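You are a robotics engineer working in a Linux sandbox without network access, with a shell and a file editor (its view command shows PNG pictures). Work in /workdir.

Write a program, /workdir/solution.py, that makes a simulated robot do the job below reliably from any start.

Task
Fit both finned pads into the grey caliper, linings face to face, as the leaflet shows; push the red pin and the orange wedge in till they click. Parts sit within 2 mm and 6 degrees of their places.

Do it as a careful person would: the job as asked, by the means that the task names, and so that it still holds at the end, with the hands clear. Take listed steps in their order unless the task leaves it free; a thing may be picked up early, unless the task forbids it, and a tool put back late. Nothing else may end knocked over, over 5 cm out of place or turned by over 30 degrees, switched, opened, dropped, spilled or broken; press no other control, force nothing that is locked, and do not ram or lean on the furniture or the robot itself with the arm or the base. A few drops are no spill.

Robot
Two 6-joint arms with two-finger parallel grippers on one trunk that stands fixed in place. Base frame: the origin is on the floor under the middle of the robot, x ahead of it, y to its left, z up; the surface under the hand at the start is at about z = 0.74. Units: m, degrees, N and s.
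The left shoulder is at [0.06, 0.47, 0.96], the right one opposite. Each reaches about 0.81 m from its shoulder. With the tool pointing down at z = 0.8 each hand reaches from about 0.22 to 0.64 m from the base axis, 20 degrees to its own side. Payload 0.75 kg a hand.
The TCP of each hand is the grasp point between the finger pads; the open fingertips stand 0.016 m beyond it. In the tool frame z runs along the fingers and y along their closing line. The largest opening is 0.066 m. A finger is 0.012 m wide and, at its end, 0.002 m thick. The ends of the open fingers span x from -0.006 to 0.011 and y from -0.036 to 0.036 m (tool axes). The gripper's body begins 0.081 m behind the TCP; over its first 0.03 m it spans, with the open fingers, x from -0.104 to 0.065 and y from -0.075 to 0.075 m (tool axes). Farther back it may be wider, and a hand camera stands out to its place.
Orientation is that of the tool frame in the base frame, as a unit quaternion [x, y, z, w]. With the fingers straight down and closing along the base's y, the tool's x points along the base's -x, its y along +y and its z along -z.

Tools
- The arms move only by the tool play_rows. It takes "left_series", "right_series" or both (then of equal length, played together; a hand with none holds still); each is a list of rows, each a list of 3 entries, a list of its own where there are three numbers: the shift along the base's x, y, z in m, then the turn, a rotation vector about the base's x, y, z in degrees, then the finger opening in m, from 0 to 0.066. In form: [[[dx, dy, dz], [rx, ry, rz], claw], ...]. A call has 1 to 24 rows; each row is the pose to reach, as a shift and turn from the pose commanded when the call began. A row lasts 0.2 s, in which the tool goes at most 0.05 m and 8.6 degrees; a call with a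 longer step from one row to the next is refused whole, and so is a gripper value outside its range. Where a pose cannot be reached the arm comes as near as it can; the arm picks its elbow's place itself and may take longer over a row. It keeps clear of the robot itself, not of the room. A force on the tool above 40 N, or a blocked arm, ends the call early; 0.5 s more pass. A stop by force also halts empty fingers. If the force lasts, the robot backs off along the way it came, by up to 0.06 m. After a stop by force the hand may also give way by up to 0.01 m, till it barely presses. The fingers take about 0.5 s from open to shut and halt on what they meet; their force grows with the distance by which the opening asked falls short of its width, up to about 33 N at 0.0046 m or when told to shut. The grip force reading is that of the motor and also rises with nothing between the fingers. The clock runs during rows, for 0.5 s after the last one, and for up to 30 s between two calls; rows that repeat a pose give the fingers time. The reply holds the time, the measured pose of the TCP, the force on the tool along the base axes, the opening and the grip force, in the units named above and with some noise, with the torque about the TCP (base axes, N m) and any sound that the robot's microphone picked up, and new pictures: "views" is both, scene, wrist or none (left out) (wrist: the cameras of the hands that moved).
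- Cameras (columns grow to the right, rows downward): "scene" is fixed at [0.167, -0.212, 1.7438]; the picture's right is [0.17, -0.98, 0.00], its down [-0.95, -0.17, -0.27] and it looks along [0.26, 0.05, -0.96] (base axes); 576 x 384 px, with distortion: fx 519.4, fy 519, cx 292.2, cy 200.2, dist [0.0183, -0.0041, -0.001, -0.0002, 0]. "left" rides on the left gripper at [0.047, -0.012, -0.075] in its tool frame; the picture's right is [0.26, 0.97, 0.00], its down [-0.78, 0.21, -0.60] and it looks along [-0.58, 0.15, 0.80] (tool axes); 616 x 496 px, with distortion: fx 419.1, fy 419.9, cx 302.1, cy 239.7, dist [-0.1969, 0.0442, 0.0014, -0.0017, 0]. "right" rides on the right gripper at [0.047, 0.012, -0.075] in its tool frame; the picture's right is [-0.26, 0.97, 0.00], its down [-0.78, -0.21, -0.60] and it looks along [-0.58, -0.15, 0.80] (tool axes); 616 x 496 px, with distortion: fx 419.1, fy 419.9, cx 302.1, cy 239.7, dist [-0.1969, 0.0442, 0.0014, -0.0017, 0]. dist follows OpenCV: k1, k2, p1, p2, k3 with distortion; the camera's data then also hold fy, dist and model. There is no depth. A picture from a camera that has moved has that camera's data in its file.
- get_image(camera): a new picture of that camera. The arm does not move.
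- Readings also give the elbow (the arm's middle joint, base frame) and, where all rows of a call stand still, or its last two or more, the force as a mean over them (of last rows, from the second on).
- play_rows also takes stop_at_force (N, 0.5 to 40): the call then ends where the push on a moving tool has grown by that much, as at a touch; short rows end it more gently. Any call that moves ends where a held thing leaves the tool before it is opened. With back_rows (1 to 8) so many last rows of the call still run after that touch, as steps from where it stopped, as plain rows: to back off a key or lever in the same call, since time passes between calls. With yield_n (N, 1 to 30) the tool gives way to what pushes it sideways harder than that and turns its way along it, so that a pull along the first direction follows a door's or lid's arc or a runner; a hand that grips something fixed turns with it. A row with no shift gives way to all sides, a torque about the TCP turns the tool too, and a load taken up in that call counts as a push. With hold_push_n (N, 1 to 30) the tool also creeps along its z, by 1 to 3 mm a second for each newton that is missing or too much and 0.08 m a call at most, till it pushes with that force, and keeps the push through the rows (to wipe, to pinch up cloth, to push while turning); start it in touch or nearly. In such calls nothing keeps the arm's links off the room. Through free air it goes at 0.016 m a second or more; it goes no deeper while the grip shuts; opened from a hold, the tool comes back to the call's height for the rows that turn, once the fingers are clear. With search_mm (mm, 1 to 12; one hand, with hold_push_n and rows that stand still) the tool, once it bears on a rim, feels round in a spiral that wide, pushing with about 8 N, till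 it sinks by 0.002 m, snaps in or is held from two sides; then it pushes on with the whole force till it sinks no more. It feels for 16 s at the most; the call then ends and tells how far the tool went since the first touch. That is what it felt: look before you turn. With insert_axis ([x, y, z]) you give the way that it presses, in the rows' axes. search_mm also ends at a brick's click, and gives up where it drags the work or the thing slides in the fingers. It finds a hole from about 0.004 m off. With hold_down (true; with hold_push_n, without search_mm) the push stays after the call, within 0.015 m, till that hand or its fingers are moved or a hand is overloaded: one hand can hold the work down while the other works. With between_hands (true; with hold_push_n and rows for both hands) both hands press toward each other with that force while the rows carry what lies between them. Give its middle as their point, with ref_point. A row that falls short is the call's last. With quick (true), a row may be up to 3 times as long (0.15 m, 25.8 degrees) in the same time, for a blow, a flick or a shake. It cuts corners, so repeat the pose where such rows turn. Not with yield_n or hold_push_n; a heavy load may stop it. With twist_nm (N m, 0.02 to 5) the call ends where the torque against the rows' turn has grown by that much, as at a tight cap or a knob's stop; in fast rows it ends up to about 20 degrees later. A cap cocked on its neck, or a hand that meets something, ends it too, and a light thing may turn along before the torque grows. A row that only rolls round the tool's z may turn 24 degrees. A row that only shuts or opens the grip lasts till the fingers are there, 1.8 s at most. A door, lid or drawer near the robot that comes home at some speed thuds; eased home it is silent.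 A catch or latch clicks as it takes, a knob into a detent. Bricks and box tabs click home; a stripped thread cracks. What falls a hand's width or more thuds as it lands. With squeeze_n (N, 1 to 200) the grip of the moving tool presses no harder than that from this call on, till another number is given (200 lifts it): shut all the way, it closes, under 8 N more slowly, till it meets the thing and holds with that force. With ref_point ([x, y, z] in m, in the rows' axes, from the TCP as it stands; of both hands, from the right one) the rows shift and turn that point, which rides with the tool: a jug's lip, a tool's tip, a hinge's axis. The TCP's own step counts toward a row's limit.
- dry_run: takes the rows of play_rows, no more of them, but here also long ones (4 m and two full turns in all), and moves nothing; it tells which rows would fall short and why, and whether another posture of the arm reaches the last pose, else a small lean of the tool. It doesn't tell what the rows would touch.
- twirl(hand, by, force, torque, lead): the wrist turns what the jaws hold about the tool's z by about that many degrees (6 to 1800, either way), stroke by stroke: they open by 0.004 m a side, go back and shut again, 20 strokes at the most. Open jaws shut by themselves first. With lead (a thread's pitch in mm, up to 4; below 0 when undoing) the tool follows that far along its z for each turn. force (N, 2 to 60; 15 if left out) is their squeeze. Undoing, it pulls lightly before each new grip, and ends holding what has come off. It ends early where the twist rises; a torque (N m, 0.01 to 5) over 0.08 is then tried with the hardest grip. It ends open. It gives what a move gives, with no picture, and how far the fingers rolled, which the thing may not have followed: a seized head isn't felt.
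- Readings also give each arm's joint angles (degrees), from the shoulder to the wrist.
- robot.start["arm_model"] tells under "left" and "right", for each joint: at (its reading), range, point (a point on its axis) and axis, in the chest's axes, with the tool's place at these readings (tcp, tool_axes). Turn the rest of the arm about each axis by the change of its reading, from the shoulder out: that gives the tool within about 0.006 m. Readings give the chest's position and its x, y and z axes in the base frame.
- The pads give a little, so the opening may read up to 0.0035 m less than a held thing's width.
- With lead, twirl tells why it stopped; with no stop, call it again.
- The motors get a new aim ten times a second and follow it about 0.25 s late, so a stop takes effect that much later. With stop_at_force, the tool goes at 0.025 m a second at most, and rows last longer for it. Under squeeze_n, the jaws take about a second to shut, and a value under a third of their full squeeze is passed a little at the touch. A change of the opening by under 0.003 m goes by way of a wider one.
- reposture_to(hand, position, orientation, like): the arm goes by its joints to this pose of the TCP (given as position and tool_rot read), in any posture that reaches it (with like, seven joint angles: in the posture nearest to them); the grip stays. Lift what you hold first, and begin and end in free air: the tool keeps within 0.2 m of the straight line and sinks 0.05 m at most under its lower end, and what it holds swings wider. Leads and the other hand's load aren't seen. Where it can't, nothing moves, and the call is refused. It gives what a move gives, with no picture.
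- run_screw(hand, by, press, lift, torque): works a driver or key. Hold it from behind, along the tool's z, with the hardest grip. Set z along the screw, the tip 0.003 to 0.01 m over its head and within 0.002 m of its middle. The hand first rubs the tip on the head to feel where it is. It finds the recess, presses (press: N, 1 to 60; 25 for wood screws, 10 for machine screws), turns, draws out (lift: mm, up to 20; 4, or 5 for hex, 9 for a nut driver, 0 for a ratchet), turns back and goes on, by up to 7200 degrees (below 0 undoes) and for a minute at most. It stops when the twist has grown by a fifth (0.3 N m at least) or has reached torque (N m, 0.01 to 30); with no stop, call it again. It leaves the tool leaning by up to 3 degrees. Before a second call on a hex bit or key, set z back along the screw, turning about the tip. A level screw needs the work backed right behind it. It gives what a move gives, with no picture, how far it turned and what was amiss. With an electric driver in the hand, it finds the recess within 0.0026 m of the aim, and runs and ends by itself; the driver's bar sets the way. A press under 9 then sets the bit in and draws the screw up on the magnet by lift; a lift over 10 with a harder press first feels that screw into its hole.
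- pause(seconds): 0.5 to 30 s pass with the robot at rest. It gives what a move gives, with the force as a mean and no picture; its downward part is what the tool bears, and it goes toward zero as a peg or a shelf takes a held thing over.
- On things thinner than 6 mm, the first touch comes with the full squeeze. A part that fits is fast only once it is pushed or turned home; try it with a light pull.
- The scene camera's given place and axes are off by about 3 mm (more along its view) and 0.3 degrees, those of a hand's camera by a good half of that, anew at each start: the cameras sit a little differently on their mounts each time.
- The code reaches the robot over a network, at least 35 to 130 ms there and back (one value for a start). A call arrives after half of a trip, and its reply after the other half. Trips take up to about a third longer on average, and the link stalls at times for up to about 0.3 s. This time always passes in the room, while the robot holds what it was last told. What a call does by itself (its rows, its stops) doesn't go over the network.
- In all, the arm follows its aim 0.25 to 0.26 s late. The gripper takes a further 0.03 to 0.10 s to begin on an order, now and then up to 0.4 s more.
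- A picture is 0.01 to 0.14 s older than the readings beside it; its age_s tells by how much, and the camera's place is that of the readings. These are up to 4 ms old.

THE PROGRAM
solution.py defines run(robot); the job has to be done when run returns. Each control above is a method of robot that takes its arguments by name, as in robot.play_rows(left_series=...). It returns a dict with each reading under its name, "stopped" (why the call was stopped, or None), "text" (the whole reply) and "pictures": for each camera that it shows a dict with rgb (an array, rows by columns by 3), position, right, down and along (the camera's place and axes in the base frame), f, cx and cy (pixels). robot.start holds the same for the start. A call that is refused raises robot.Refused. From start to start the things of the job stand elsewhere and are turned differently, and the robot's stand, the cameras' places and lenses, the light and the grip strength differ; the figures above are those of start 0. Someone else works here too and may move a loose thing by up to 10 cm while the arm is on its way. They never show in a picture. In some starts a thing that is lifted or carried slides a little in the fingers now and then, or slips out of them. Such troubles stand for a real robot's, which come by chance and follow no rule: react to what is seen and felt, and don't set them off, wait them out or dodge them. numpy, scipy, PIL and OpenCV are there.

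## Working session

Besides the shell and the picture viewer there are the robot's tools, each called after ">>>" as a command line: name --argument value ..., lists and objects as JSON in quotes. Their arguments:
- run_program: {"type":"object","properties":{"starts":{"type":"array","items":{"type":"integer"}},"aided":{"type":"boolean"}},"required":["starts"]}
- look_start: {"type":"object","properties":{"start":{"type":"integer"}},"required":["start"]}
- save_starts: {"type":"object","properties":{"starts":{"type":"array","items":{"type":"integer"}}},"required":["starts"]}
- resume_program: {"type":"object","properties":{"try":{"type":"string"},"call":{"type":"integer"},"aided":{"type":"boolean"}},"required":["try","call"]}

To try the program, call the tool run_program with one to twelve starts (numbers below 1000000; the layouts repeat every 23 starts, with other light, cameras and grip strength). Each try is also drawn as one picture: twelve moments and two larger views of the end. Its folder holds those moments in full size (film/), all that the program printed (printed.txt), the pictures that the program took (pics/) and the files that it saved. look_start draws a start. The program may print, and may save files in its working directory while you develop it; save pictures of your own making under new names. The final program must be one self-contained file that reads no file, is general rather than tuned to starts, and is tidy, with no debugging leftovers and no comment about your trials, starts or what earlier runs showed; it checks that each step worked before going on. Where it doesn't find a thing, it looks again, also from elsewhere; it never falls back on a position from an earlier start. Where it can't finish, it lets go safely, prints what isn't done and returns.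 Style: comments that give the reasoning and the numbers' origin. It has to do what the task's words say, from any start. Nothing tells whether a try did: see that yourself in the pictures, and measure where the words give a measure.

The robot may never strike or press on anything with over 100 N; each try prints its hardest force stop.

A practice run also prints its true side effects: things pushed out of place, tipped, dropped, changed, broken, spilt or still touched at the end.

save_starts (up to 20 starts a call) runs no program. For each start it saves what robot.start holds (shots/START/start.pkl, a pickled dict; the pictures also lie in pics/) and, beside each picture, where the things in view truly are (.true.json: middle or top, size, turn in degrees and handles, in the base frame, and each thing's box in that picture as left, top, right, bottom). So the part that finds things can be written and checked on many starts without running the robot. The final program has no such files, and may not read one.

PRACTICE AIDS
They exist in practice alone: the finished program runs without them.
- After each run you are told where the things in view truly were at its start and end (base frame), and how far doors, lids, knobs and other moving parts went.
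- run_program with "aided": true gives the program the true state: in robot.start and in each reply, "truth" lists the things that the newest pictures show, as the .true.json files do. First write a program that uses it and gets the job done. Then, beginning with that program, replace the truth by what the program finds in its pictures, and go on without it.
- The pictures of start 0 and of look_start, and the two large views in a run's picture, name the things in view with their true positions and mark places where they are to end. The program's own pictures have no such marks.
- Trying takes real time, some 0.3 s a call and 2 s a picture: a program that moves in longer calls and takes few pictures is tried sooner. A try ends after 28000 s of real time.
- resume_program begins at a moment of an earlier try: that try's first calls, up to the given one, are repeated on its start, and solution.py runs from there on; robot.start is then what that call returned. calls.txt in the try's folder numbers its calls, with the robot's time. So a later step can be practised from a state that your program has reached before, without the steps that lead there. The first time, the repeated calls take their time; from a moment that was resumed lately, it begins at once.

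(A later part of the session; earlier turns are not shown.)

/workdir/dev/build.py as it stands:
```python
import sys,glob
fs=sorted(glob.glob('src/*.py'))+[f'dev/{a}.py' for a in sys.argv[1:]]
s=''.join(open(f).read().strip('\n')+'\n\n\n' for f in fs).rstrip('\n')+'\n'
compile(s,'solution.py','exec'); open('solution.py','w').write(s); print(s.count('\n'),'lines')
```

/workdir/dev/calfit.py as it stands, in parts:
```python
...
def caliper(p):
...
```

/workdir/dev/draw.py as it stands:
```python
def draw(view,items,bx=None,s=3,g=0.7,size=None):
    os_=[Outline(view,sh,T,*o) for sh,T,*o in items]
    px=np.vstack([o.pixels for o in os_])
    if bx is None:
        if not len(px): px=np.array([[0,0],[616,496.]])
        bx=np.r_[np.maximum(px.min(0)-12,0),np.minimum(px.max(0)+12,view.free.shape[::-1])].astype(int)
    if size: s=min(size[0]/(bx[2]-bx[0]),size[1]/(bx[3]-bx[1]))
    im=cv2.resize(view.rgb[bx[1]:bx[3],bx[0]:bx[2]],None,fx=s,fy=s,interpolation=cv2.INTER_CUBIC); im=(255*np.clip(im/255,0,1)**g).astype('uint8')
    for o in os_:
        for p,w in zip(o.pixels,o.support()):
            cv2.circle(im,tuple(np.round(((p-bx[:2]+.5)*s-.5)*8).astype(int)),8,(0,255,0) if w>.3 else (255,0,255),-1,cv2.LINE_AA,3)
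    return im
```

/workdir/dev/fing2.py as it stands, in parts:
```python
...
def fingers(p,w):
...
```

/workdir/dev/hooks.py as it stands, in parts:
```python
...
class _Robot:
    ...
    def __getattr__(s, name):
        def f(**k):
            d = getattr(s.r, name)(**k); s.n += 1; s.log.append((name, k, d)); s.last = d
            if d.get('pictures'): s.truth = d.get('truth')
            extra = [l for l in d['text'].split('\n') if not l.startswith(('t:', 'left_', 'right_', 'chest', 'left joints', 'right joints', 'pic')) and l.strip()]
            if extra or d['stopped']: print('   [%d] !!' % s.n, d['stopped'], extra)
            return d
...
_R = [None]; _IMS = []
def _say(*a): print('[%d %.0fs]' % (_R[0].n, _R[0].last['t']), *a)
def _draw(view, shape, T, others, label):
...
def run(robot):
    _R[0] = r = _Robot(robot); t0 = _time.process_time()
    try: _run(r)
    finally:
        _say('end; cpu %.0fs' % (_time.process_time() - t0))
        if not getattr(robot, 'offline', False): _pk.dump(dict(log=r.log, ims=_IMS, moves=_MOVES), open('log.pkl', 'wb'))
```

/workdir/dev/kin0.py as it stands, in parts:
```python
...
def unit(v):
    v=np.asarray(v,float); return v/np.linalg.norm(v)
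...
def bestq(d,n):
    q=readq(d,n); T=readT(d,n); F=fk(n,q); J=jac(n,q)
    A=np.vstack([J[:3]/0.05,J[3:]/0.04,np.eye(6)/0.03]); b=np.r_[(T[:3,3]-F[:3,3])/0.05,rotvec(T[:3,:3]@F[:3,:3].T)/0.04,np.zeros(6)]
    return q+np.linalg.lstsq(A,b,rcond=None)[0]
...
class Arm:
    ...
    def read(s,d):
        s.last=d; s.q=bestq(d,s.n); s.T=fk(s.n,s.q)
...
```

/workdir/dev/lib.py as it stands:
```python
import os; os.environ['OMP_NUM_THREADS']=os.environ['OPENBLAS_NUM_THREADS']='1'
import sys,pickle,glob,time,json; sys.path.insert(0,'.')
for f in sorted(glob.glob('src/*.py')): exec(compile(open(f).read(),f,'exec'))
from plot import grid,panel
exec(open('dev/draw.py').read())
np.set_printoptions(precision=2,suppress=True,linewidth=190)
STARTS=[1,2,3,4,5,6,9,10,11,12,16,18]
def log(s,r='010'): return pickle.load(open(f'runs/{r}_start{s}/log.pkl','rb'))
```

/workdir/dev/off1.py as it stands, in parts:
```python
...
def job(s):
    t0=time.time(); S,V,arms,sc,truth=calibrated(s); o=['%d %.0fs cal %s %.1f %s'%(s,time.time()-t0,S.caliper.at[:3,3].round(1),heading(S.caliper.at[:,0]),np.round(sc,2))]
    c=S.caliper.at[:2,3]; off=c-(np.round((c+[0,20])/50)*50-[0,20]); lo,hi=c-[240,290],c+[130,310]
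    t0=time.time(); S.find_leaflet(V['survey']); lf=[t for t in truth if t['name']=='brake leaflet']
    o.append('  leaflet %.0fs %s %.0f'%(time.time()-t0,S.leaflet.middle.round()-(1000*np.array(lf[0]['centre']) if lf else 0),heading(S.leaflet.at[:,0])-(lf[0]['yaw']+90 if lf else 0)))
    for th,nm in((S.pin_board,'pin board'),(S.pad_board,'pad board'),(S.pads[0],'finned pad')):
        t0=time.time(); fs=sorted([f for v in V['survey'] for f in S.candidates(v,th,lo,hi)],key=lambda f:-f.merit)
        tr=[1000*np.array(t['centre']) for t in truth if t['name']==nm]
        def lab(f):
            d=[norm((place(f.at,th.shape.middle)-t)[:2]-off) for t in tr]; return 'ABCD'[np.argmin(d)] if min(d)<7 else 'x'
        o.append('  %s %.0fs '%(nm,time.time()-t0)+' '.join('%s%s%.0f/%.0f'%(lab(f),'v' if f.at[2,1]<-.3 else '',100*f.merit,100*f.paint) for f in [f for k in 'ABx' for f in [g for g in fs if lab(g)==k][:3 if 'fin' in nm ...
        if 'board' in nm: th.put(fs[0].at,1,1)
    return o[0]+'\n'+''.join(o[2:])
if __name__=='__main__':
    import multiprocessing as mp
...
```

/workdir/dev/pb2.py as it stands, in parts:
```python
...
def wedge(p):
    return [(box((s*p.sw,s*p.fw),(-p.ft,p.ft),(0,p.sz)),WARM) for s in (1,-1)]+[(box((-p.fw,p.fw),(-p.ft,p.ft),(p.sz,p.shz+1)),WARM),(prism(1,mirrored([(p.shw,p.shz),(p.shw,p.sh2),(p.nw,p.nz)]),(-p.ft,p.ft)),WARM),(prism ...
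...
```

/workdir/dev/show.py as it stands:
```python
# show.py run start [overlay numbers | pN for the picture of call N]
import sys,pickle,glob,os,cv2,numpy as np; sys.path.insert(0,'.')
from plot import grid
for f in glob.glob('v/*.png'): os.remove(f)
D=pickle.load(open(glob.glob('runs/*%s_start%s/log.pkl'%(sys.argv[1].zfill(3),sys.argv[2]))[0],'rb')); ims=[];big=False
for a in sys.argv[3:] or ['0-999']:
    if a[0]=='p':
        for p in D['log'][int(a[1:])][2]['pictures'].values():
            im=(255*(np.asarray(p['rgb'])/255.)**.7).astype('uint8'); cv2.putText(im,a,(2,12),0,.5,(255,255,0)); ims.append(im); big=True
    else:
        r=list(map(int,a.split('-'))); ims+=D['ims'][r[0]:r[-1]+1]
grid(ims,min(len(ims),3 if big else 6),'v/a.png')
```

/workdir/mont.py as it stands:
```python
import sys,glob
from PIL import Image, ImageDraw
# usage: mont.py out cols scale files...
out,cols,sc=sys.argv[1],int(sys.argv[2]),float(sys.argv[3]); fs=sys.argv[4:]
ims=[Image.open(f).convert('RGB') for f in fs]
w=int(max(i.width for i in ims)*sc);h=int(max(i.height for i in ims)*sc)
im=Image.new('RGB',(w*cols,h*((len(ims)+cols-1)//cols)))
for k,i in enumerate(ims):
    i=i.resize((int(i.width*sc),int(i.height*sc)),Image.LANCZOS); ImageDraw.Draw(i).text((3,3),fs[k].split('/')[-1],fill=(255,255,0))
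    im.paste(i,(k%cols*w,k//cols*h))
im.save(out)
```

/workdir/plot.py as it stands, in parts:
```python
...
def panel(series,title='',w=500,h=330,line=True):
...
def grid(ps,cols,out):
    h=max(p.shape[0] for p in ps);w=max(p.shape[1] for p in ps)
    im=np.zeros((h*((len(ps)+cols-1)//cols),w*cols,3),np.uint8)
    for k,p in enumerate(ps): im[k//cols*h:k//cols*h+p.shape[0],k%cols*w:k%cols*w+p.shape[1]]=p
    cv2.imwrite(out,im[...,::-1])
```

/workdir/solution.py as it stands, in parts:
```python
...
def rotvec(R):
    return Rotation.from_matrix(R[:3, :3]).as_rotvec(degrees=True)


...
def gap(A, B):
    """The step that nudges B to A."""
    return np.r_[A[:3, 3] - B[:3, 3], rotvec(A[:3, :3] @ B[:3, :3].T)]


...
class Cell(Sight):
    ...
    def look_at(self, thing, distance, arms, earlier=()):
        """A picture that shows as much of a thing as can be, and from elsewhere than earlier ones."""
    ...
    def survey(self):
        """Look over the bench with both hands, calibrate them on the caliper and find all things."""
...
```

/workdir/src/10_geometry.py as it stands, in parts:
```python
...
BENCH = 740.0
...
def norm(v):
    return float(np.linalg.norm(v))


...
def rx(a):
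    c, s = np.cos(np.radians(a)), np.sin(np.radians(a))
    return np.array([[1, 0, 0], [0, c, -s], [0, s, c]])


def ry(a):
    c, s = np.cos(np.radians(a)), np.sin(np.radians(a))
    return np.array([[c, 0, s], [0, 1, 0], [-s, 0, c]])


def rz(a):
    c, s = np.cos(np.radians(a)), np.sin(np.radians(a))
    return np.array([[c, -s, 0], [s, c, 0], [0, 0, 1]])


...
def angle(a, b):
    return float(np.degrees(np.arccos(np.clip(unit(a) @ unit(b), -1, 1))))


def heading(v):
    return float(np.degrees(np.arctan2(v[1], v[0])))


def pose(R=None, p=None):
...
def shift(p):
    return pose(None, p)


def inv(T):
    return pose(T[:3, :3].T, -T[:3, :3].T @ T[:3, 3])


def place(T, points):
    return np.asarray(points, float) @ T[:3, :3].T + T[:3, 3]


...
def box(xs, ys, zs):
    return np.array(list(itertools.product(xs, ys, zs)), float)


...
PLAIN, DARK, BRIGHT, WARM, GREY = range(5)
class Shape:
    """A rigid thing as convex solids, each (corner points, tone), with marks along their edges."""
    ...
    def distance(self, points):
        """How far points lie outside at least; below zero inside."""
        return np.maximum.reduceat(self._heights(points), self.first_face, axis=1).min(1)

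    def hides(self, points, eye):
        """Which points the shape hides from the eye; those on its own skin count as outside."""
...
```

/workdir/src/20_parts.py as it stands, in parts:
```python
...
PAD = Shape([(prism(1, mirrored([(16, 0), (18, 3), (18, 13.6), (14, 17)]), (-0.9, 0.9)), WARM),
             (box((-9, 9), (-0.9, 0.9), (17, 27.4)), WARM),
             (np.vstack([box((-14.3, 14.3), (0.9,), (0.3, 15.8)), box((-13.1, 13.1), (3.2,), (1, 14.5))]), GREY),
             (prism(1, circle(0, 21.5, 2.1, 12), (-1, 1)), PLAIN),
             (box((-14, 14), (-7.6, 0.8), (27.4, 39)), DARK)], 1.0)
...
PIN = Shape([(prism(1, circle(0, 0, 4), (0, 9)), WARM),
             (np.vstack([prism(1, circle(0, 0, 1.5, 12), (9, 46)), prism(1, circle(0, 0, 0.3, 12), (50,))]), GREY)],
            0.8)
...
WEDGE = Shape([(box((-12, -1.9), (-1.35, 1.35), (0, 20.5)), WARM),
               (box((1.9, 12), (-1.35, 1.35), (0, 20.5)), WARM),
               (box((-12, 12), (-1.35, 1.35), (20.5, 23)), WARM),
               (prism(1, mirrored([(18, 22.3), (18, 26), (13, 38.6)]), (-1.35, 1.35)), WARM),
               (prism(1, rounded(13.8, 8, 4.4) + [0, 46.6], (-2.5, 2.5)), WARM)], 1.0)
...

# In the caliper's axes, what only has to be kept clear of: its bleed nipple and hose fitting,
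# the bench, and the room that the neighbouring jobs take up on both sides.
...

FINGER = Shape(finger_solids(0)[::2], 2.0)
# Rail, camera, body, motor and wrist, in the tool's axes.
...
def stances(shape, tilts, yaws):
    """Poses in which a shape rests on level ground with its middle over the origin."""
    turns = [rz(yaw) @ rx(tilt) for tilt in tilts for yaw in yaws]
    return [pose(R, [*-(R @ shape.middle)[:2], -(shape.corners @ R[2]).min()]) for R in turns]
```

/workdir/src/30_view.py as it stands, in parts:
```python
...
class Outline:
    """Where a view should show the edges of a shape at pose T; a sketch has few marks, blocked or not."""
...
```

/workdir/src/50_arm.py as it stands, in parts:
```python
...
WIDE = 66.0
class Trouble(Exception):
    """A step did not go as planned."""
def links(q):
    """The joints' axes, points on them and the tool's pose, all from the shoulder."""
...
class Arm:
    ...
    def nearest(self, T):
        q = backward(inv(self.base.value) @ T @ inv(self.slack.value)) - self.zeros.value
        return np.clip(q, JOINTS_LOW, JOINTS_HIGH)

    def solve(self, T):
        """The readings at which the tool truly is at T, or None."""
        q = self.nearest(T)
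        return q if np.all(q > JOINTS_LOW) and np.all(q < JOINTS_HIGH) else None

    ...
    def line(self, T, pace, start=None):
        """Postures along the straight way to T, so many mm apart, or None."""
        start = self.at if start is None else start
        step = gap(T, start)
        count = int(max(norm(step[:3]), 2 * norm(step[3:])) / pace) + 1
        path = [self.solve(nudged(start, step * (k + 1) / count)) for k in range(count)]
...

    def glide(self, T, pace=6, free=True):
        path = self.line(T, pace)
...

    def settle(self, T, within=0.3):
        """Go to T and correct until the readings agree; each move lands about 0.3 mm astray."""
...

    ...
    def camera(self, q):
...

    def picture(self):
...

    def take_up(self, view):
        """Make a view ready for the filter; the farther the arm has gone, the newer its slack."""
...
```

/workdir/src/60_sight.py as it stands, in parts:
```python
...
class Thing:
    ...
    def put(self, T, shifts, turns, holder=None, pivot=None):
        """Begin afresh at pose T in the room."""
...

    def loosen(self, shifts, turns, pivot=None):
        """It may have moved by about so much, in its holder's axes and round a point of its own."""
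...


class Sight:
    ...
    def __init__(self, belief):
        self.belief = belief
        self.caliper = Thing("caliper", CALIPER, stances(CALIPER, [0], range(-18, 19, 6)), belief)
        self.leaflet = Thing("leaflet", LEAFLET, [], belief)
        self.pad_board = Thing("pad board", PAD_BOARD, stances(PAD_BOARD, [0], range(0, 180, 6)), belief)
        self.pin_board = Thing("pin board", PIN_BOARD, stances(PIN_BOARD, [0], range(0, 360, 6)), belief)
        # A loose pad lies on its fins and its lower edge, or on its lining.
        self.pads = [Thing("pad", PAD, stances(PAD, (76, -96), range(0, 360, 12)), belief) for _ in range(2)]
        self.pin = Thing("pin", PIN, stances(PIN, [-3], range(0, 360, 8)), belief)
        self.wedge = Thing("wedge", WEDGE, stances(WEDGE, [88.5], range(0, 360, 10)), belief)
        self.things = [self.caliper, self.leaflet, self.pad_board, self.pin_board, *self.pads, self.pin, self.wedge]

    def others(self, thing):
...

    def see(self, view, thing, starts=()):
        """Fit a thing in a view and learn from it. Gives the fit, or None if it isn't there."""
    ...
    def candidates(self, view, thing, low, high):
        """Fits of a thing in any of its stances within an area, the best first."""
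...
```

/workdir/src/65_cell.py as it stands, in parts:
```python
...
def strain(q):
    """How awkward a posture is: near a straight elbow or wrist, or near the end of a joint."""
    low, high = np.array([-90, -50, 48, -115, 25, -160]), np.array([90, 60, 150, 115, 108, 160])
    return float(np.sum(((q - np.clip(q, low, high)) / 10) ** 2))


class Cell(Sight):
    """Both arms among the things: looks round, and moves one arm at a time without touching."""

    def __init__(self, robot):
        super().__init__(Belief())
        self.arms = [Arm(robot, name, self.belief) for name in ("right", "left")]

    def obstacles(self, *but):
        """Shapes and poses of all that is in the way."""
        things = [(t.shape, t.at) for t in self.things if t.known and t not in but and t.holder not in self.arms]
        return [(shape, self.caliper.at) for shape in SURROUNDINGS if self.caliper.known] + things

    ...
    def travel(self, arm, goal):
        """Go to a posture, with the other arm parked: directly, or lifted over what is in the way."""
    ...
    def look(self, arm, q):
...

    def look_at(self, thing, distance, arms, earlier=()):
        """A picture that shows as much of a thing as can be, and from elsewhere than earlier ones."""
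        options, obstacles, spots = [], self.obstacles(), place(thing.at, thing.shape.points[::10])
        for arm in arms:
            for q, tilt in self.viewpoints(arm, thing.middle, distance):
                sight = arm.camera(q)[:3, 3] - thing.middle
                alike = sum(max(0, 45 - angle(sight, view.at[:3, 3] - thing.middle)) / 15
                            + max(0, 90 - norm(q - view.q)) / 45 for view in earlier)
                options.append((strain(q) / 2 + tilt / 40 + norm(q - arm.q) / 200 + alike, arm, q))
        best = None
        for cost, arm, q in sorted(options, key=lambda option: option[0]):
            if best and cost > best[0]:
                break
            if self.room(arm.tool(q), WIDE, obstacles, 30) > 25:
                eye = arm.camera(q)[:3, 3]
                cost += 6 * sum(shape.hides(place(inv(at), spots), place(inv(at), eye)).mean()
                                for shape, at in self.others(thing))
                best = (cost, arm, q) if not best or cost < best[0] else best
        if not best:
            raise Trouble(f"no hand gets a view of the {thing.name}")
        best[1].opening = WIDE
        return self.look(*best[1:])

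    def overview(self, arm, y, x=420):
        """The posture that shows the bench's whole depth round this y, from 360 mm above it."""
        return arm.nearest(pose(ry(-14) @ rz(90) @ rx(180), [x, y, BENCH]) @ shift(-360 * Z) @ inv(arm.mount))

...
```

```bash
cd /workdir && df -h . | tail -1 && python3 - <<'E'
p='dev/hooks.py'; s=open(p).read()
s=s.replace("if not getattr(robot, 'offline', False): _pk.dump(dict(log=r.log, ims=_IMS, moves=_MOVES), open('log.pkl', 'wb'))","""if getattr(robot, 'offline', False) is not True:
            for n, k, d in r.log:
                for p in (d.get('pictures') or {}).values(): p['rgb'] = cv2.imencode('.png', np.asarray(p['rgb'], 'uint8'))[1] if n == 'start' else None
            _pk.dump(dict(log=r.log, ims=[cv2.imencode('.jpg', i)[1] for i in _IMS], moves=_MOVES), open('log.pkl', 'wb'))
            open('trace.txt', 'w').write('\\n'.join(_TR) + '\\n')""")
s=s.replace("def _say(*a): print('[%d %.0fs]' % (_R[0].n, _R[0].last['t']), *a)","""_TR = []; _print = print; _ECHO = [False]
def _say(*a):
    _TR.append('[%d %.0fs] ' % (_R[0].n, _R[0].last['t']) + ' '.join(map(str, a)))
    if _ECHO[0]: _print(_TR[-1])
def print(*a): _say('>>', *a); _print(*a)""")
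s=s.replace("if extra or d['stopped']: print('   [%d] !!' % s.n, d['stopped'], extra)","if extra: _say('!!', extra)")
open(p,'w').write(s)
p='dev/show.py'; s=open(p).read()
s=s.replace("D=pickle.load(open(glob.glob('runs/*%s_start%s/log.pkl'%(sys.argv[1].zfill(3),sys.argv[2]))[0],'rb'))","F='runs/%s_start%s/'%(sys.argv[1].zfill(3),sys.argv[2]); D=pickle.load(open(F+'log.pkl','rb'))")
s=s.replace("for p in D['log'][int(a[1:])][2]['pictures'].values():","for p in glob.glob(F+'pics/%03d_*.png'%int(a[1:])):").replace("np.asarray(p['rgb'])","cv2.imread(p)[...,::-1]").replace("ims+=D['ims'][r[0]:r[-1]+1]","ims+=[cv2.imdecode(i,1) for i in D['ims'][r[0]:r[-1]+1]]")
open(p,'w').write(s)
E
cat > dev/st1.py <<'E'
from lib import *
import kin0
S=[[],[]];V=[[],[]]
for s in STARTS:
    prev={}
    for e in log(s)[1:]:
        n=e['n'];d=e['d'];q=kin0.bestq(d,n)
        if n in prev and abs(q[2]-prev[n][2])>2:
            S[int(q[2]<prev[n][2])].append((q[2],norm(d[n+'_wrist_force'])))
            V[int(q[2]<prev[n][2])].append((q[2],unit(links(q)[1][3])@d[n+'_wrist_force']))
        prev[n]=q
grid([panel([np.array(x).T for x in X],'blue = stretching',line=False) for X in (S,V)],2,'v/b.png')
E
python3 dev/st1.py; python3 mont.py v/c.png 1 1 runs/011_start5/pics/019_left.png
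```

```text
/dev/vda        252G  2.0G   80G   3% /Traceback (most recent call last):
  File "/workdir/mont.py", line 5, in <module>
    ims=[Image.open(f).convert('RGB') for f in fs]
         ~~~~~~~~~~^^^
    fp = builtins.open(filename, "rb")
FileNotFoundError: [Errno 2] No such file or directory: 'runs/011_start5/pics/019_left.png'
```

View /workdir/v/b.png

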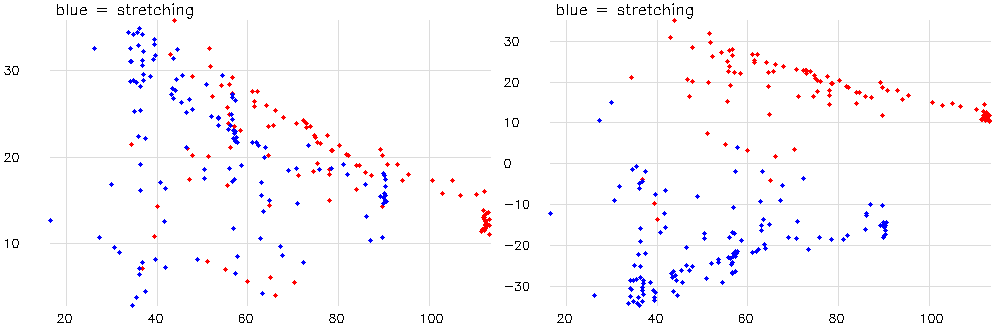

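View /workdir/v/c.png

```text
The path /workdir/v/c.png does not exist. Please provide a valid path.
```

```bash
cd /workdir; ls runs/011_start5/pics | grep png | tr '\n' ' '; python3 mont.py v/c.png 2 1 runs/011_start5/pics/020_left.png runs/011_start5/pics/018_left.png;  cat > dev/t5.py <<'E'
from lib import *
class R: start=log(1)[0]['d']
c=Cell(R)
for a,ys in zip(c.arms,((-230,-130,-30),(290,170,50))):
    for y in ys:
        print(a.name,y,[a.nearest(pose(rx(-a.side*k)@ry(-14) @ rz(90) @ rx(180), [420, y, BENCH]) @ shift(-360 * Z) @ inv(a.mount)).round() for k in (0,8,15)])
E
python3 dev/t5.py
```

```text
000_left.png 000_right.png 000_scene.png 005_right.png 007_right.png 009_right.png 013_left.png 016_left.png 018_left.png 021_left.png 023_left.png 026_left.png 030_right.png 033_right.png 036_right.png right -230 [array([ 33.,  16.,  83.,  12., 100.,  19.]), array([26., 10., 92., 17., 95.,  9.]), array([19.,  7., 98., 20., 92., -1.])]
right -130 [array([ 43.,  29.,  62.,  16., 105.,  30.]), array([37., 21., 77., 20., 96., 21.]), array([32., 15., 87., 24., 91., 11.])]
right -30 [array([ 50.,  57.,  27.,  21., 122.,  46.]), array([ 46.,  36.,  51.,  22., 103.,  33.]), array([42., 27., 68., 26., 92., 23.])]
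left 290 [array([-26.,  10.,  91., -10.,  99., -11.]), array([-18.,   6.,  97., -14.,  96.,  -1.]), array([-10.,   5., 102., -18.,  94.,  10.])]
left 170 [array([-39.,  23.,  72., -14., 103., -26.]), array([-33.,  16.,  84., -19.,  95., -16.]), array([-27.,  11.,  92., -23.,  91.,  -6.])]
left 50 [array([-49.,  49.,  27., -19., 119., -41.]), array([-44.,  33.,  57., -22., 101., -30.]), array([-40.,  24.,  73., -25.,  92., -21.])]Traceback (most recent call last):
  File "/workdir/mont.py", line 5, in <module>
    ims=[Image.open(f).convert('RGB') for f in fs]
         ~~~~~~~~~~^^^
    fp = builtins.open(filename, "rb")
FileNotFoundError: [Errno 2] No such file or directory: 'runs/011_start5/pics/020_left.png'
```

View /workdir/v/c.png

```text
The path /workdir/v/c.png does not exist. Please provide a valid path.
```

```bash
cd /workdir && python3 - <<'E'
p='dev/hooks.py'; s=open(p).read()
s=s.replace("[1] if n == 'start' else None","[1]")
open(p,'w').write(s)
p='dev/show.py'; s=open(p).read()
s=s.replace("for p in glob.glob(F+'pics/%03d_*.png'%int(a[1:])):","for p in D['log'][int(a[1:])][2]['pictures'].values():").replace("cv2.imread(p)[...,::-1]","cv2.imdecode(p['rgb'],1)")
open(p,'w').write(s)
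p='src/20_parts.py'; s=open(p).read()
a=s.index("# In the caliper's axes, what only"); b=s.index('FINGER = ')
s=s[:a]+'''# In the caliper's axes, what only has to be kept clear of: the bench, the caliper's bleed nipple
# and hose fitting, and the room that the neighbouring jobs take up on both sides.
SURROUNDINGS = [Shape([(box((-260, 600), (-900, 900), (-40, 0)), PLAIN)], 200),
                Shape([(box((21, 45), (9, 27), (84, 111)), PLAIN)], 2.5),
                Shape([(box((-200, 400), (-900, -275), (0, 32)), PLAIN),
                       (box((-200, 400), (-900, -430), (0, 80)), PLAIN),
                       (box((-5, 400), (-900, -300), (0, 80)), PLAIN),
                       (box((-160, 400), (315, 900), (0, 50)), PLAIN),
                       (box((40, 400), (310, 900), (0, 170)), PLAIN)], 100)]

'''+s[b:]
open(p,'w').write(s)
p='src/65_cell.py'; s=open(p).read()
s=s.replace('''        return arm.nearest(pose(ry(-14) @ rz(90) @ rx(180), [x, y, BENCH]) @ shift(-360 * Z) @ inv(arm.mount))''','''        across = rx(-arm.side * max(230 - arm.side * y, 0) / 13)  # spares the elbow its full stretch
        return arm.nearest(pose(across @ ry(-14) @ rz(90) @ rx(180), [x, y, BENCH]) @ shift(-360 * Z) @ inv(arm.mount))''')
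s=s.replace('''class Cell(Sight):''','''def cheapest(options, extra):
    """The best of these (cost, ...) options; extra(...) adds the costs that are slow to reckon."""
    best, least = None, np.inf
    for cost, *option in sorted(options, key=lambda option: option[0]):
        if cost >= least:
            break
        cost += extra(*option)
        if cost < least:
            best, least = option, cost
    return best, least


class Cell(Sight):''')
a=s.index('        best = None\n        for cost, arm, q in sorted'); b=s.index('    def overview')
s=s[:a]+'''
        def hindrance(arm, q):
            if self.room(arm.tool(q), WIDE, obstacles, 25) < 25:
                return np.inf
            eye = arm.camera(q)[:3, 3]
            return 6 * sum(shape.hides(place(inv(at), spots), place(inv(at), eye)).mean()
                           for shape, at in self.others(thing))

        best, _ = cheapest(options, hindrance)
        if not best:
            raise Trouble(f"no hand gets a view of the {thing.name}")
        best[0].opening = WIDE
        return self.look(*best)

'''+s[b:]
s=s.replace('"""Shapes and poses of all that is in the way."""','"""Shapes and poses of all that is in the way, the bench first."""')
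s=s.replace('''    low, high = np.array([-90, -50, 48''','''    if q is None:
        return np.inf
    low, high = np.array([-90, -50, 58''')
open(p,'w').write(s)
E
cat > src/70_hands.py <<'E'
# ---------------------------------------------------------------- taking and laying down

TIPS = np.array([3.25, 0, 16.4])  # the middle of the fingertips in the tool's axes
STAND_OFF = 40  # from so far back along the fingers the camera has a part in full view


def leaning(lean):
    """Tool axes that close along x and lean from straight down towards y, the camera uppermost."""
    return rx(-lean) @ rz(-90 if lean > 0 else 90) @ rx(180)


class Grip:
    """The tool's pose in a part's axes, with the fingertips so far past a point of the part."""

    def __init__(self, point, width, axes, depth, play, cost):
        self.point, self.width, self.opening, self.cost = np.array(point, float), width, width + 2 * play, cost
        self.tool = pose(axes, point) @ shift(depth * Z - TIPS)


# A pad is held by the ends of its fins and the wedge by the edges of its tab: both then hang in
# the camera's sight between the fingers. The pin is held by its head and points up the picture.
GRIPS = {
    PAD: [Grip((0, -3.4, 33.2), 28, leaning(side * lean), depth, play,
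               ((lean - 55) / 30) ** 2 + (3 - depth) / 2 + (5.5 - play) / 2)
          for side in (1, -1) for lean in range(20, 101, 8) for depth in (3, 1.5) for play in (5.5, 2.5)],
    PIN: [Grip((0, 4.5, 0), 8, ry(roll) @ leaning(-lean), 2.5, 7, ((lean - 45) / 12) ** 2 + (roll / 25) ** 2)
          for lean in range(15, 56, 5) for roll in (0, 15, -15, 30, -30)],
    WEDGE: [Grip((0, 0, 47), 27.6, leaning(side * lean), 3, 6, ((lean - 45) / 20) ** 2)
            for side in (1, -1) for lean in range(25, 91, 5)],
}


class Hands(Cell):
    """Takes the small parts and lays them down."""

    @staticmethod
    def reach_cost(arm, T, grip):
        """The strain of taking a part that lies at T."""
        cost = strain(arm.solve(T @ grip.tool))
        return cost if cost == np.inf else max(cost, strain(arm.solve(T @ grip.tool @ shift(-STAND_OFF * Z))))

    def room_cost(self, thing, T, grip):
        """How tight it is for the fingers, open, shut and on their way in, round a thing at T."""
        (bench, *rest), tool = self.obstacles(thing), T @ grip.tool
        if self.room(tool, grip.opening, [bench], 1) < 0.6:
            return np.inf
        room = 5
        for back, opening in ((0, grip.opening), (0, grip.width), (8, grip.opening), (22, grip.opening)):
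            room = self.room(tool @ shift(-back * Z), opening, rest, room)
            if room < 0.6:
                return np.inf
        return 3 / room - 0.6

    def watch(self, arm, thing):
        """A picture from where the hand is; learns from what stands near, and then from the thing."""
        view = arm.take_up(arm.picture())
        self.see_fixtures(view, thing.middle)
        return self.see(view, thing)

    def see_fixtures(self, view, near):
        for fixture in (self.caliper, self.pad_board, self.pin_board):
            outline = Outline(view, fixture.shape, fixture.at, self.others(fixture))
            if fixture.known and norm(fixture.middle - near) < 170 and outline.weight.sum() > 0.5 * outline.hidden:
                if fixture is not self.caliper:
                    fixture.loosen((0.3, 0.3, 0), (0, 0, 0.2))
                self.see(view, fixture)

    def take(self, thing, arm, grip, lift):
        """Grip a thing, raise it and see how it sits in the fingers."""
        arm.opening = max(grip.opening, 45)
        self.travel(arm, arm.nearest(thing.at @ grip.tool @ shift(-STAND_OFF * Z)))
        thing.loosen(1.5, 1.5)
        for back in (12, 0):
            if not self.watch(arm, thing):
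                raise Trouble(f"the {thing.name} is not where it was")
            if self.room(thing.at @ grip.tool, grip.opening, self.obstacles(thing)[1:], 1) < 0:
                raise Trouble(f"there is no room for the fingers at the {thing.name}")
            arm.opening = grip.opening
            arm.settle(thing.at @ grip.tool @ shift(-back * Z), 0.5)
        arm.grip(0)
        if not grip.width - 4.5 < arm.width < grip.width + 2:
            arm.grip(grip.opening)
            raise Trouble(f"the fingers missed the {thing.name}")
        # The fingers centre it and square it up, but it may turn about their closing line.
        thing.put(thing.at, 0.7, (2, 3, 2), arm, grip.point)
        arm.glide(shift(lift * Z) @ arm.at, 4, free=False)
        if not self.watch(arm, thing):
            raise Trouble(f"the {thing.name} is not to be seen in the fingers")

    def free_places(self, thing):
        """Poses in which a thing could lie on the bench before the robot, clear of everything."""
        _, *rest = self.obstacles(thing)
        front = self.caliper.at[0, 3] - 205  # 50 mm from the bench's edge
        spots = np.array([(x, y, BENCH + 3) for x in np.arange(front, 480, 25) for y in range(-150, 151, 25)])
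        free = np.min([shape.distance(place(inv(at), spots)) for shape, at in rest], axis=0)
        order = np.argsort(np.hypot(spots[:, 0] - 300, 1.5 * spots[:, 1]) - 4 * np.minimum(free, 50))
        return [shift(spot - 3 * Z) @ stance for spot in spots[order][free[order] > 33][:10] for stance in thing.stances[::2]]

    def lay_down(self, thing, arm, grip, T):
        tool = shift(0.7 * Z) @ T @ inv(thing.unknown.value)
        self.travel(arm, arm.nearest(shift(25 * Z) @ tool))
        arm.settle(shift(6 * Z) @ tool, 1)
        arm.glide(tool, 2, free=False)
        arm.grip(grip.opening)
        thing.put(T, 2, 4)
        arm.glide(arm.at @ shift(-25 * Z))


E
cat > src/80_job.py <<'E'
# ---------------------------------------------------------------- the job


class Seat:
    """Where a part belongs, in the caliper's axes, and how it gets there."""

    def __init__(self, name, point, turns, way, mouth, releases):
        self.name, self.point, self.way = name, np.array(point, float), way
        self.turns = turns  # the turns in which the part may sit there
        self.mouth = mouth  # how far short of its seat the part first meets the caliper
        self.releases = releases  # how far short of it the fingers may let go

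    def at(self, R, short=0):
        return pose(R, self.point - short * self.way)


class Job(Hands):
    def __init__(self, robot):
        super().__init__(robot)
        drops = (2, 5, 8, 11, 14)
        self.seats = [Seat("first pad", (0, -4.5, 74), [rz(0)], -Z, 26, drops),
                      Seat("second pad", (0, 4.5, 74), [rz(180)], -Z, 26, drops),
                      Seat("pin", (0, -32, 95.5), [ry(roll) for roll in range(-60, 61, 12)], Y, 41, (0, 5, 20)),
                      Seat("wedge", (0, 0, 77.7), [rz(0), rz(180)], -Z, 35.5, (0, 3, 6))]

    def find_all(self, views):
        spot = self.caliper.at[:2, 3]
        low, high = spot - [250, 290], spot + [150, 310]
        for board in (self.pin_board, self.pad_board):
            fit = max((fit for view in views[::2] for fit in self.candidates(view, board, low, high)), key=lambda fit: fit.merit)
            board.put(pose(rz(heading(fit.at[:, 0])), [*fit.at[:2, 3], BENCH]), (4, 4, 0.5), (0.3, 0.3, 2))
            self.see(fit.view, board)
        self.pin.put(self.pin_board.at @ shift([-35, -21.3, 26]), (0.7, 3, 0.7), (2, 0.1, 2))
        self.wedge.put(self.pin_board.at @ shift([35, 0, 12]), 1, (3, 2, 2))
        fits = sorted((fit for view in views for fit in self.candidates(view, self.pads[0], low, high)), key=lambda fit: -fit.merit)
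        for pad in self.pads:
            pad.put(fits[0].at, 3, 8)
            fits = [fit for fit in fits if norm(place(fit.at, PAD.middle) - pad.middle) > 20]

    def seat_cost(self, arm, seat, R, tool):
        """The strain of bringing a part, held with the tool at this pose in its axes, to its seat."""
        return max(strain(arm.solve(self.caliper.at @ seat.at(R, short) @ tool)) for short in (seat.mouth + 12, seat.releases[0]))

    def release(self, thing, seat, R, tool, grip):
        """How far short of the seat the fingers have to let go, or None."""
        obstacles = self.obstacles(thing)
        for short in seat.releases:
            T = self.caliper.at @ seat.at(R, short) @ tool
            if all(self.room(T, opening, obstacles, 2) > 0.8 for opening in (grip.width, grip.width + 6)):
                return short
        return None

    def fitting_grips(self, thing, seat):
        """The (cost, arm, grip) with which a part can be brought into its seat."""
        found = []
        for arm, grip in itertools.product(self.arms, GRIPS[thing.shape]):
            def early(R):
                short = self.release(thing, seat, R, grip.tool, grip)
                return np.inf if short is None else short / 10
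            best, cost = cheapest([(self.seat_cost(arm, seat, R, grip.tool), R) for R in seat.turns], early)
            if best:
                found.append((cost + grip.cost, arm, grip))
        return sorted(found, key=lambda option: option[0])

    def plan(self, things, seat):
        """Which part to take, with which arm and grip, and where to lay it down first, if anywhere."""
        fitting = self.fitting_grips(things[0], seat)
        if not fitting:
            raise Trouble(f"no hand reaches the seat of the {seat.name}")
        direct, cost = cheapest([(cost + self.reach_cost(arm, thing.at, grip), thing, arm, grip)
                                 for thing in things for cost, arm, grip in fitting],
                                lambda thing, arm, grip: self.room_cost(thing, thing.at, grip))
        if cost < fitting[0][0] + 6:
            return *direct, None, cost
        options = []
        for thing in things:
            firsts = sorted([(grip.cost + reach + self.room_cost(thing, thing.at, grip), arm, grip)
                             for arm in self.arms for grip in GRIPS[thing.shape]
                             if (reach := self.reach_cost(arm, thing.at, grip)) < np.inf], key=lambda option: option[0])
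            for T in self.free_places(thing):
                seconds = [(cost + self.reach_cost(arm, T, grip), grip) for cost, arm, grip in fitting
                           if (T @ grip.tool)[2, 2] < -0.6][:6]
                for first, arm, grip in firsts[:6]:
                    first += self.reach_cost(arm, T, grip)
                    options += [(first + second, thing, arm, grip, T, then) for second, then in seconds]
        relay, more = cheapest(options, lambda thing, arm, grip, T, then:
                               self.room_cost(thing, shift(2 * Z) @ T, grip) + self.room_cost(thing, T, then))
        if more + 4 < cost:
            return *relay[:4], more
        if not direct:
            raise Trouble(f"no hand can take the {things[0].name} as it lies")
        return *direct, None, cost


E
cat > dev/plan1.py <<'E'
from lib import *
class R: start=log(1)[0]['d']
def truth(s):
    th={}
    for f in glob.glob(f'shots/{s}/pics/*.true.json'):
        for t in json.load(open(f))['things']: th[(t['name'],tuple(t['centre']))]=t
    return list(th.values())
def world(s):
    j=Job(R); T=truth(s); g=lambda n:[t for t in T if t['name']==n]; c=lambda t:1000*np.array(t['centre'])
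    p=c(g('chain box')[0])+[125,310,0] if g('chain box') else c(g('bar end stopper')[0])+[100,-362,0] if g('bar end stopper') else c(g('pad board')[0])+[50,-135,0]
    j.caliper.put(shift([p[0],p[1],740]),1,1)
    for th,n in((j.pad_board,'pad board'),(j.pin_board,'pin board')):
        t=g(n)[0]; th.put(pose(rz(t['yaw']+90),[*c(t)[:2],740]),1,1)
    t=(g('brake leaflet') or [dict(centre={11:[.715,.1,0],16:[.71,-.11,0]}.get(s,[.69,-.03,0]),yaw=-90)])[0]
    j.leaflet.put(pose(rz(t['yaw']+90),[*c(t)[:2],740])@shift([-96.5,0,0]),1,1)
    j.pin.put(j.pin_board.at@shift([-35,-21.3,26]),1,1); j.wedge.put(j.pin_board.at@shift([35,0,12]),1,1)
    for pad,t in zip(j.pads,g('finned pad')):
        M=pose(rz(t['yaw']+90)@rx(t['tilt']),c(t))@shift(-PAD.middle); M[2,3]+=max(0,740-place(M,PAD.corners)[:,2].min()); pad.put(M,1,1)
    return j
def lean(g): return angle(g.tool[:3,2],-Z)
def job(s):
    j=world(s); o='%2d %s '%(s,j.caliper.at[:2,3]); loose=list(j.pads); t0=time.time()
    for seat,things in zip(j.seats,(loose,loose,[j.pin],[j.wedge])):
        try:
            for _ in range(3):
                th,arm,g,T,cost=j.plan(things,seat); o+='%s%.0f(%.1f)'%(arm.name[0],lean(g),cost)
                if T is None: break
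                th.put(T,1,1); o+='>'
        except Trouble as e: o+='FAIL '+str(e)[:20]; th=things[0]
        th.put(j.caliper.at@seat.at(seat.turns[0]),1,1,j.caliper); things.remove(th); o+=' | '
    return o+'%.0fs'%(time.time()-t0)
if __name__=='__main__':
    import multiprocessing as mp
    for r in mp.Pool(2).imap(job,[int(a) for a in sys.argv[1:]] or range(23)): print(r,flush=True)
E
timeout 550 python3 dev/plan1.py
```

```text
 0 [500. -70.] l60(5.4) | FAIL no hand can take the | r38(4.4) | r45(0.0) | 4s
 1 [450.  80.] l60(0.8) | r60(1.2) | r38(4.4) | r50(0.1) | 2s
 2 [450. -20.] l60(0.8) | l52(0.3)>r52(0.2) | r38(4.4) | r45(0.1) | 4s
 3 [450. -70.] FAIL no hand can take the | FAIL no hand can take the | r42(3.5) | r45(0.0) | 6s
 4 [450.  30.] l68(1.4) | FAIL no hand can take the | r38(4.4) | r35(0.2) | 3s
 5 [450. -70.] l60(0.8) | l100(2.9)>r52(0.2) | r38(4.4) | r30(0.6) | 3s
 6 [450.  80.] l52(0.8) | FAIL no hand can take the | r38(4.4) | FAIL no hand can take the | 3s
 7 [450. -70.] l52(0.8) | l60(0.2)>r52(0.2) | r50(2.8) | r45(0.0) | 4s
 8 [450.  30.] l52(0.8) | r68(2.3) | r38(4.4) | r45(0.0) | 2s
 9 [450.  80.] r60(3.6)>l52(0.8) | FAIL no hand can take the | r38(4.4) | r45(0.5) | 5s
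10 [ 500. -120.] FAIL no hand can take the | r52(0.4) | r45(2.8) | r45(0.0) | 3s
11 [500.  80.] l52(0.8) | r60(1.4) | r38(4.4) | FAIL no hand can take the | 2s
12 [450. -20.] l60(0.9) | FAIL no hand can take the | r38(4.4) | r45(0.0) | 3s
13 [500.  80.] l76(2.9) | l76(3.5)>r68(0.9) | r48(4.6) | FAIL no hand can take the | 3s
14 [450. -20.] l60(0.8) | l76(0.7)>r52(0.2) | r38(4.4) | r30(0.6) | 3s
15 [450. -20.] r52(0.8)>l52(0.8) | r100(2.5)>r52(0.2) | r35(4.5) | r40(0.1) | 7s
16 [ 500. -120.] FAIL no hand can take the | r76(4.7)>r52(0.2) | r40(3.6) | r45(0.0) | 3s
17 [450.  80.] l52(2.7) | r84(1.7) | r38(4.4) | r50(0.1) | 1s
18 [ 450. -120.] r60(1.2)>l60(1.2) | FAIL no hand can take the | r38(4.4) | r45(0.0) | 5s
19 [450.  80.] l68(1.3) | FAIL no hand can take the | r42(3.5) | r50(0.1) | 2s
20 [ 450. -120.] l60(1.2) | r52(0.2) | r29(6.8) | r30(0.6) | 6s
21 [450.  80.] l52(0.8) | r52(0.3) | r48(4.7) | l30(6.1) | 2s
22 [500. 130.] l60(1.1) | FAIL no hand can take the | r38(5.3) | l30(0.8) | 2s
```

```bash
cd /workdir && sed -i 's/Grip((0, 4.5, 0), 8, ry(roll) @ leaning(-lean), 2.5, 7,/Grip((0, 4, 0), 8, ry(roll) @ leaning(-lean), 1.5, 7,/' src/70_hands.py && cat > dev/x2.py <<'E'
def insert(self, thing, arm, grip, seat):
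    tool=inv(thing.unknown.value)
    R=min(seat.turns,key=lambda R:self.seat_cost(arm,seat,R,tool)+0.001*norm(rotvec(R)))
    def goal(short): return self.caliper.at @ seat.at(R,short) @ inv(thing.unknown.value)
    def look(tag):
        thing.loosen(0.3,(.7,1.5,.7),grip.point); f=self.watch(arm,thing)
        _say(tag,'rel',gap(inv(self.caliper.at)@thing.at,seat.at(R)),'in hand',gap(inv(thing.unknown.value)@shift(TIPS),grip.tool@shift(TIPS)),'F',_R[0].last[arm.name+'_wrist_force'],'w',arm.width)
    self.travel(arm,arm.nearest(goal(seat.mouth+20))); look('hover'); _say(arm.q)
    for _ in range(2):
        arm.settle(goal(seat.mouth+4)); look('near')
    rel=self.release(thing,seat,R,inv(thing.unknown.value),grip); _say('release',rel)
    for short in (seat.mouth-4,seat.mouth-12,rel or 0):
        arm.glide(goal(short),2,free=False); look('in %.0f'%short)
    if thing.shape is not PAD:
        for over in (3,6,10,15):
            c=arm.clicks
            arm.glide(goal(-over),2,free=False); _say('push',over,gap(inv(self.caliper.at)@thing.at,seat.at(R)),_R[0].last[arm.name+'_wrist_force']); look('pushed')
            if arm.clicks>c: break
    arm.grip(grip.width+6)
    thing.put(self.caliper.at@seat.at(R),0.5+3*np.abs(seat.way),2,self.caliper)
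    arm.glide(arm.at@shift(-35*Z)); arm.opening=WIDE
    for k in range(2):
        v=self.look_at(thing,170,[arm],[v] if k else []); self.see(v,self.caliper); self.see(v,thing); _say('seated',gap(thing.unknown.value,seat.at(R)))
def run(robot):
    j=Job(robot); j.find_all(j.survey()); loose=list(j.pads)
    for t in j.things: _say(t.name,t.middle)
    for seat,things in zip(j.seats,(loose,loose,[j.pin],[j.wedge])):
        for _ in range(3):
            th,arm,g,T,cost=j.plan(things,seat)
            v=j.look_at(th,190,[arm]); j.see_fixtures(v,th.middle); j.see(v,th)
            th,arm,g,T,cost=j.plan([th],seat); _say('plan',seat.name,arm.name,angle(g.tool[:3,2],-Z),T is not None,cost)
            j.take(th,arm,g,25); _say('taken',arm.width,gap(inv(th.unknown.value)@shift(TIPS),g.tool@shift(TIPS)))
            if T is None: break
            j.lay_down(th,arm,g,T)
        insert(j,th,arm,g,seat); things.remove(th)
    j.travel(arm,arm.parked)
E
python3 dev/build.py x2 hooks
```

```text
1408 lines
```

>>> run_program --starts '[1]' --aided true

```text
start 1: the program crashed; ended at 60 s after 29 calls; force stops 0; side effects: none; picture: runs/012_start1/film.png
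truly, at the start (base frame, m): finned pad middle [0.497, 0.204, 0.743], turned 157.0 degrees; finned pad middle [0.359, 0.049, 0.743], turned 180.0 degrees; pad pin middle [0.293, -0.063, 0.766], turned 22.0 degrees; transport wedge middle [0.363, -0.058, 0.779], turned -82.0 degrees; pad board middle [0.313, 0.12, 0.752], turned -120.0 degrees; pin board middle [0.328, -0.062, 0.754], turned -82.0 degrees; chain box middle [0.325, -0.23, 0.754], turned -2.0 degrees; address label middle [0.49, -0.29, 0.815], turned -90.0 degrees; cleat box middle [0.31, -0.31, 0.753], turned 3.0 degrees; label feeder middle [0.516, -0.29, 0.777], turned -90.0 degrees; sealant bottle middle [0.285, -0.385, 0.777], turned -90.0 degrees; rim tape roll middle [0.37, -0.385, 0.753], turned -90.0 degrees; brake leaflet middle [0.662, 0.183, 0.873], turned -91.0 degrees; bar end stopper middle [0.35, 0.442, 0.768], turned -90.0 degrees
truly, at the end (base frame, m): finned pad middle [0.497, 0.204, 0.743], turned 157.0 degrees; finned pad middle [0.359, 0.049, 0.743], turned 180.0 degrees; pad pin middle [0.293, -0.063, 0.766], turned 22.0 degrees; transport wedge middle [0.363, -0.058, 0.779], turned -82.0 degrees; pin board middle [0.328, -0.062, 0.754], turned -82.0 degrees; address label middle [0.49, -0.29, 0.815], turned -90.0 degrees; label feeder middle [0.516, -0.29, 0.777], turned -90.0 degrees; brake leaflet middle [0.662, 0.183, 0.873], turned -91.0 degrees; bar end stopper middle [0.35, 0.442, 0.768], turned -90.0 degrees; chain box middle [0.325, -0.23, 0.754], turned -2.0 degrees; pad board middle [0.313, 0.12, 0.752], turned -120.0 degrees; lock collar middle [0.35, 0.504, 0.772], turned 2.0 degrees; cleat box middle [0.31, -0.31, 0.753], turned 3.0 degrees; right grip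 rest middle [0.35, 0.56, 0.756], turned -90.0 degrees; flanged grip middle [0.35, 0.597, 0.772], turned -3.0 degrees; rim tape roll middle [0.37, -0.385, 0.753], turned -90.0 degrees
truly, parts that move: shipping carton left bottom flap turns from 90 (shut) to 0 (open) degrees: 0 at the start, 0 to 0 on the way, 0 at the end; shipping carton left wall turns from 90 (shut) to 0 (open) degrees: 2 at the start, 2 to 2 on the way, 2 at the end; shipping carton front bottom flap turns from 90 (shut) to 0 (open) degrees: 0 at the start, 0 to 0 on the way, 0 at the end
Traceback (most recent call last):
  File "solution.py", line 1401, in run
    try: _run(r)
         ~~~~^^^
  File "solution.py", line 1337, in run
    th,arm,g,T,cost=j.plan(things,seat)
                    ~~~~~~^^^^^^^^^^^^^
  File "solution.py", line 1305, in plan
    raise Trouble(f"no hand can take the {things[0].name} as it lies")
<run_path>.Trouble: no hand can take the pad as it lies
```

```bash
cd /workdir && cat runs/012_start1/trace.txt; cat > dev/moves.py <<'E'
import pickle,numpy as np,sys
np.set_printoptions(precision=2,suppress=True,linewidth=200)
D=pickle.load(open('runs/%s_start%s/log.pkl'%(sys.argv[1].zfill(3),sys.argv[2]),'rb'))
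a,b=(int(sys.argv[3]),int(sys.argv[4])) if len(sys.argv)>3 else (0,9999)
for m in D['moves']:
    if a<=m['n']<=b: print(m['n'],m['arm'][0],m['goal'].round().astype(int),'step',(m['goal']-m['q0']).round(1),'miss',m['goal']-m['q'],D['log'][m['n']][2][m['arm']+'_wrist_force'])
E
python3 dev/moves.py 12 1; python3 dev/show.py 12 1
```

```text
[15 19s]   see #0 l caliper 0.54 n794 [ 2.3 -0.7 -0.4  0.7  2.6 -0. ]
[15 19s]   see #1 l caliper 0.54 n846 [ 1.3  0.  -0.1  0.  -0.1 -0. ]
[15 19s]   see #2 r caliper 0.52 n896 [ 0.6 -9.4 -4.5 -1.1 -0.7 -3.4]
[17 29s]   see #3 l caliper 0.54 n743 [-0.4 -1.4  0.3 -0.2  0.1 -0. ]
[19 33s]   see #4 l caliper 0.45 n724 [-0.4 -1.3  0.5 -0.1  0.  -0.1]
[21 40s]   see #5 l caliper 0.59 n915 [ 0.8 -0.2  0.5 -0.  -0.1 -0. ]
[25 51s]   see #6 r caliper 0.54 n822 [-0.3  0.3  0.2  0.1  0.  -0. ]
[27 54s]   see #7 r caliper 0.35 n723 [ 1.  -1.1 -1.1 -0.1 -0.  -0.2]
[29 60s]   see #8 r caliper 0.51 n892 [ 0.7  0.3  0.6  0.1 -0.1 -0.2]
[29 60s]   see #9 r pin board 0.59 n330 [ 0.  -0.4 -2.3  0.2 -0.1  0. ]
[29 60s]   see #10 l pad board 0.59 n339 [ 0.1  0.7 -2.2  0.1 -0.   0. ]
[29 60s] caliper [449.48  80.25 793.13]
[29 60s] leaflet [663.03 188.57 872.51]
[29 60s] pad board [312.37 119.54 752.  ]
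[29 60s] pin board [328.06 -61.17 754.11]
[29 60s] pad [359.63  48.89 739.94]
[29 60s] pad [498.22 204.38 741.28]
[29 60s] pin [292.86 -62.11 765.7 ]
[29 60s] wedge [362.71 -56.64 779.14]
[29 60s] end; cpu 70s
3 r [ 33  16  83  12 100  19] step [  4.7  30.8 -29.9  12.3  17.   -9.8] miss [ 0.03 -0.69  0.02  0.11 -0.17 -0.08] [-13.7, -9.0, -5.2]
5 r [38 21 76 20 97 21] step [ 4.2  4.1 -6.4  7.2 -3.8  2.4] miss [ 0.22 -0.2  -0.46 -0.14 -0.02  0.21] [-13.4, -11.4, -3.7]
7 r [41 27 69 26 92 23] step [ 4.1  5.7 -7.5  6.3 -4.5  1.7] miss [-0.06 -0.15  0.36  0.17 -0.18 -0.41] [-13.9, -12.8, -3.9]
9 r [ 28 -16 113   0  83  28] step [-13.  -43.1  44.2 -26.   -9.    5.5] miss [ 0.07 -0.59  0.29 -0.09  0.26  0.23] [10.5, 6.4, 5.4]
10 l [-26  10  91 -10  99 -11] step [  2.4  24.8 -21.6  -9.9  15.4  17.3] miss [ 0.14 -0.66 -0.11  0.1   0.11  0.2 ] [-11.7, 5.3, -4.6]
12 l [-36  19  79 -17  98 -20] step [ -9.5   7.8 -12.1  -6.8  -1.1  -8.8] miss [ 0.15  0.21 -0.67 -0.13 -0.09  0.05] [-11.4, 8.8, -1.5]
14 l [-41  26  71 -25  93 -22] step [-4.6  6.8 -8.8 -8.1 -5.3 -2.1] miss [-0.13  0.19 -0.19  0.14 -0.06 -0.26] [-12.2, 12.0, -2.0]
16 l [ -36   28   59  -21   80 -112] step [  4.4   2.4 -11.4   3.5 -12.8 -90.2] miss [-0.06 -0.57  0.57 -0.1  -0.05 -0.14] [-15.8, 11.8, -4.8]
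18 l [ -64   13  109   34   40 -101] step [-28.3 -15.7  50.7  55.2 -39.9  11.2] miss [-0.11 -0.44  0.37 -0.    0.11 -0.04] [6.5, -13.1, -1.7]
20 l [ -19   12  127 -104   35 -109] step [  45.5   -1.1   18.3 -137.6   -4.5   -8.4] miss [ 0.05  0.34  0.06 -0.37  0.06  0.44] [12.2, -3.8, -7.2]
23 l [-28 -16 113   0  83 -28] step [ -9.7 -27.6 -14.7 103.8  47.9  80.7] miss [-0.08 -0.19 -0.04  0.39 -0.16 -0.24] [2.4, -1.2, -8.0]
24 r [44 33 59 30 67 82] step [ 15.8  48.  -53.8  30.4 -16.5  53.5] miss [-0.11  0.78 -1.05 -0.35  0.43  0.4 ] [-15.3, -16.6, -4.2]
26 r [ 75  33  83 -48  38 143] step [ 30.2   1.1  23.3 -78.9 -27.9  61.8] miss [-0.32 -0.05  0.44  0.55 -0.31 -0.98] [1.4, 3.8, 5.5]
28 r [ 30  41  75  66  50 141] step [-44.5   8.3  -7.3 114.2  11.5  -2.7] miss [ 0.22 -0.42  0.46 -0.49 -0.07  0.73] [-16.3, -8.3, 3.1]
```

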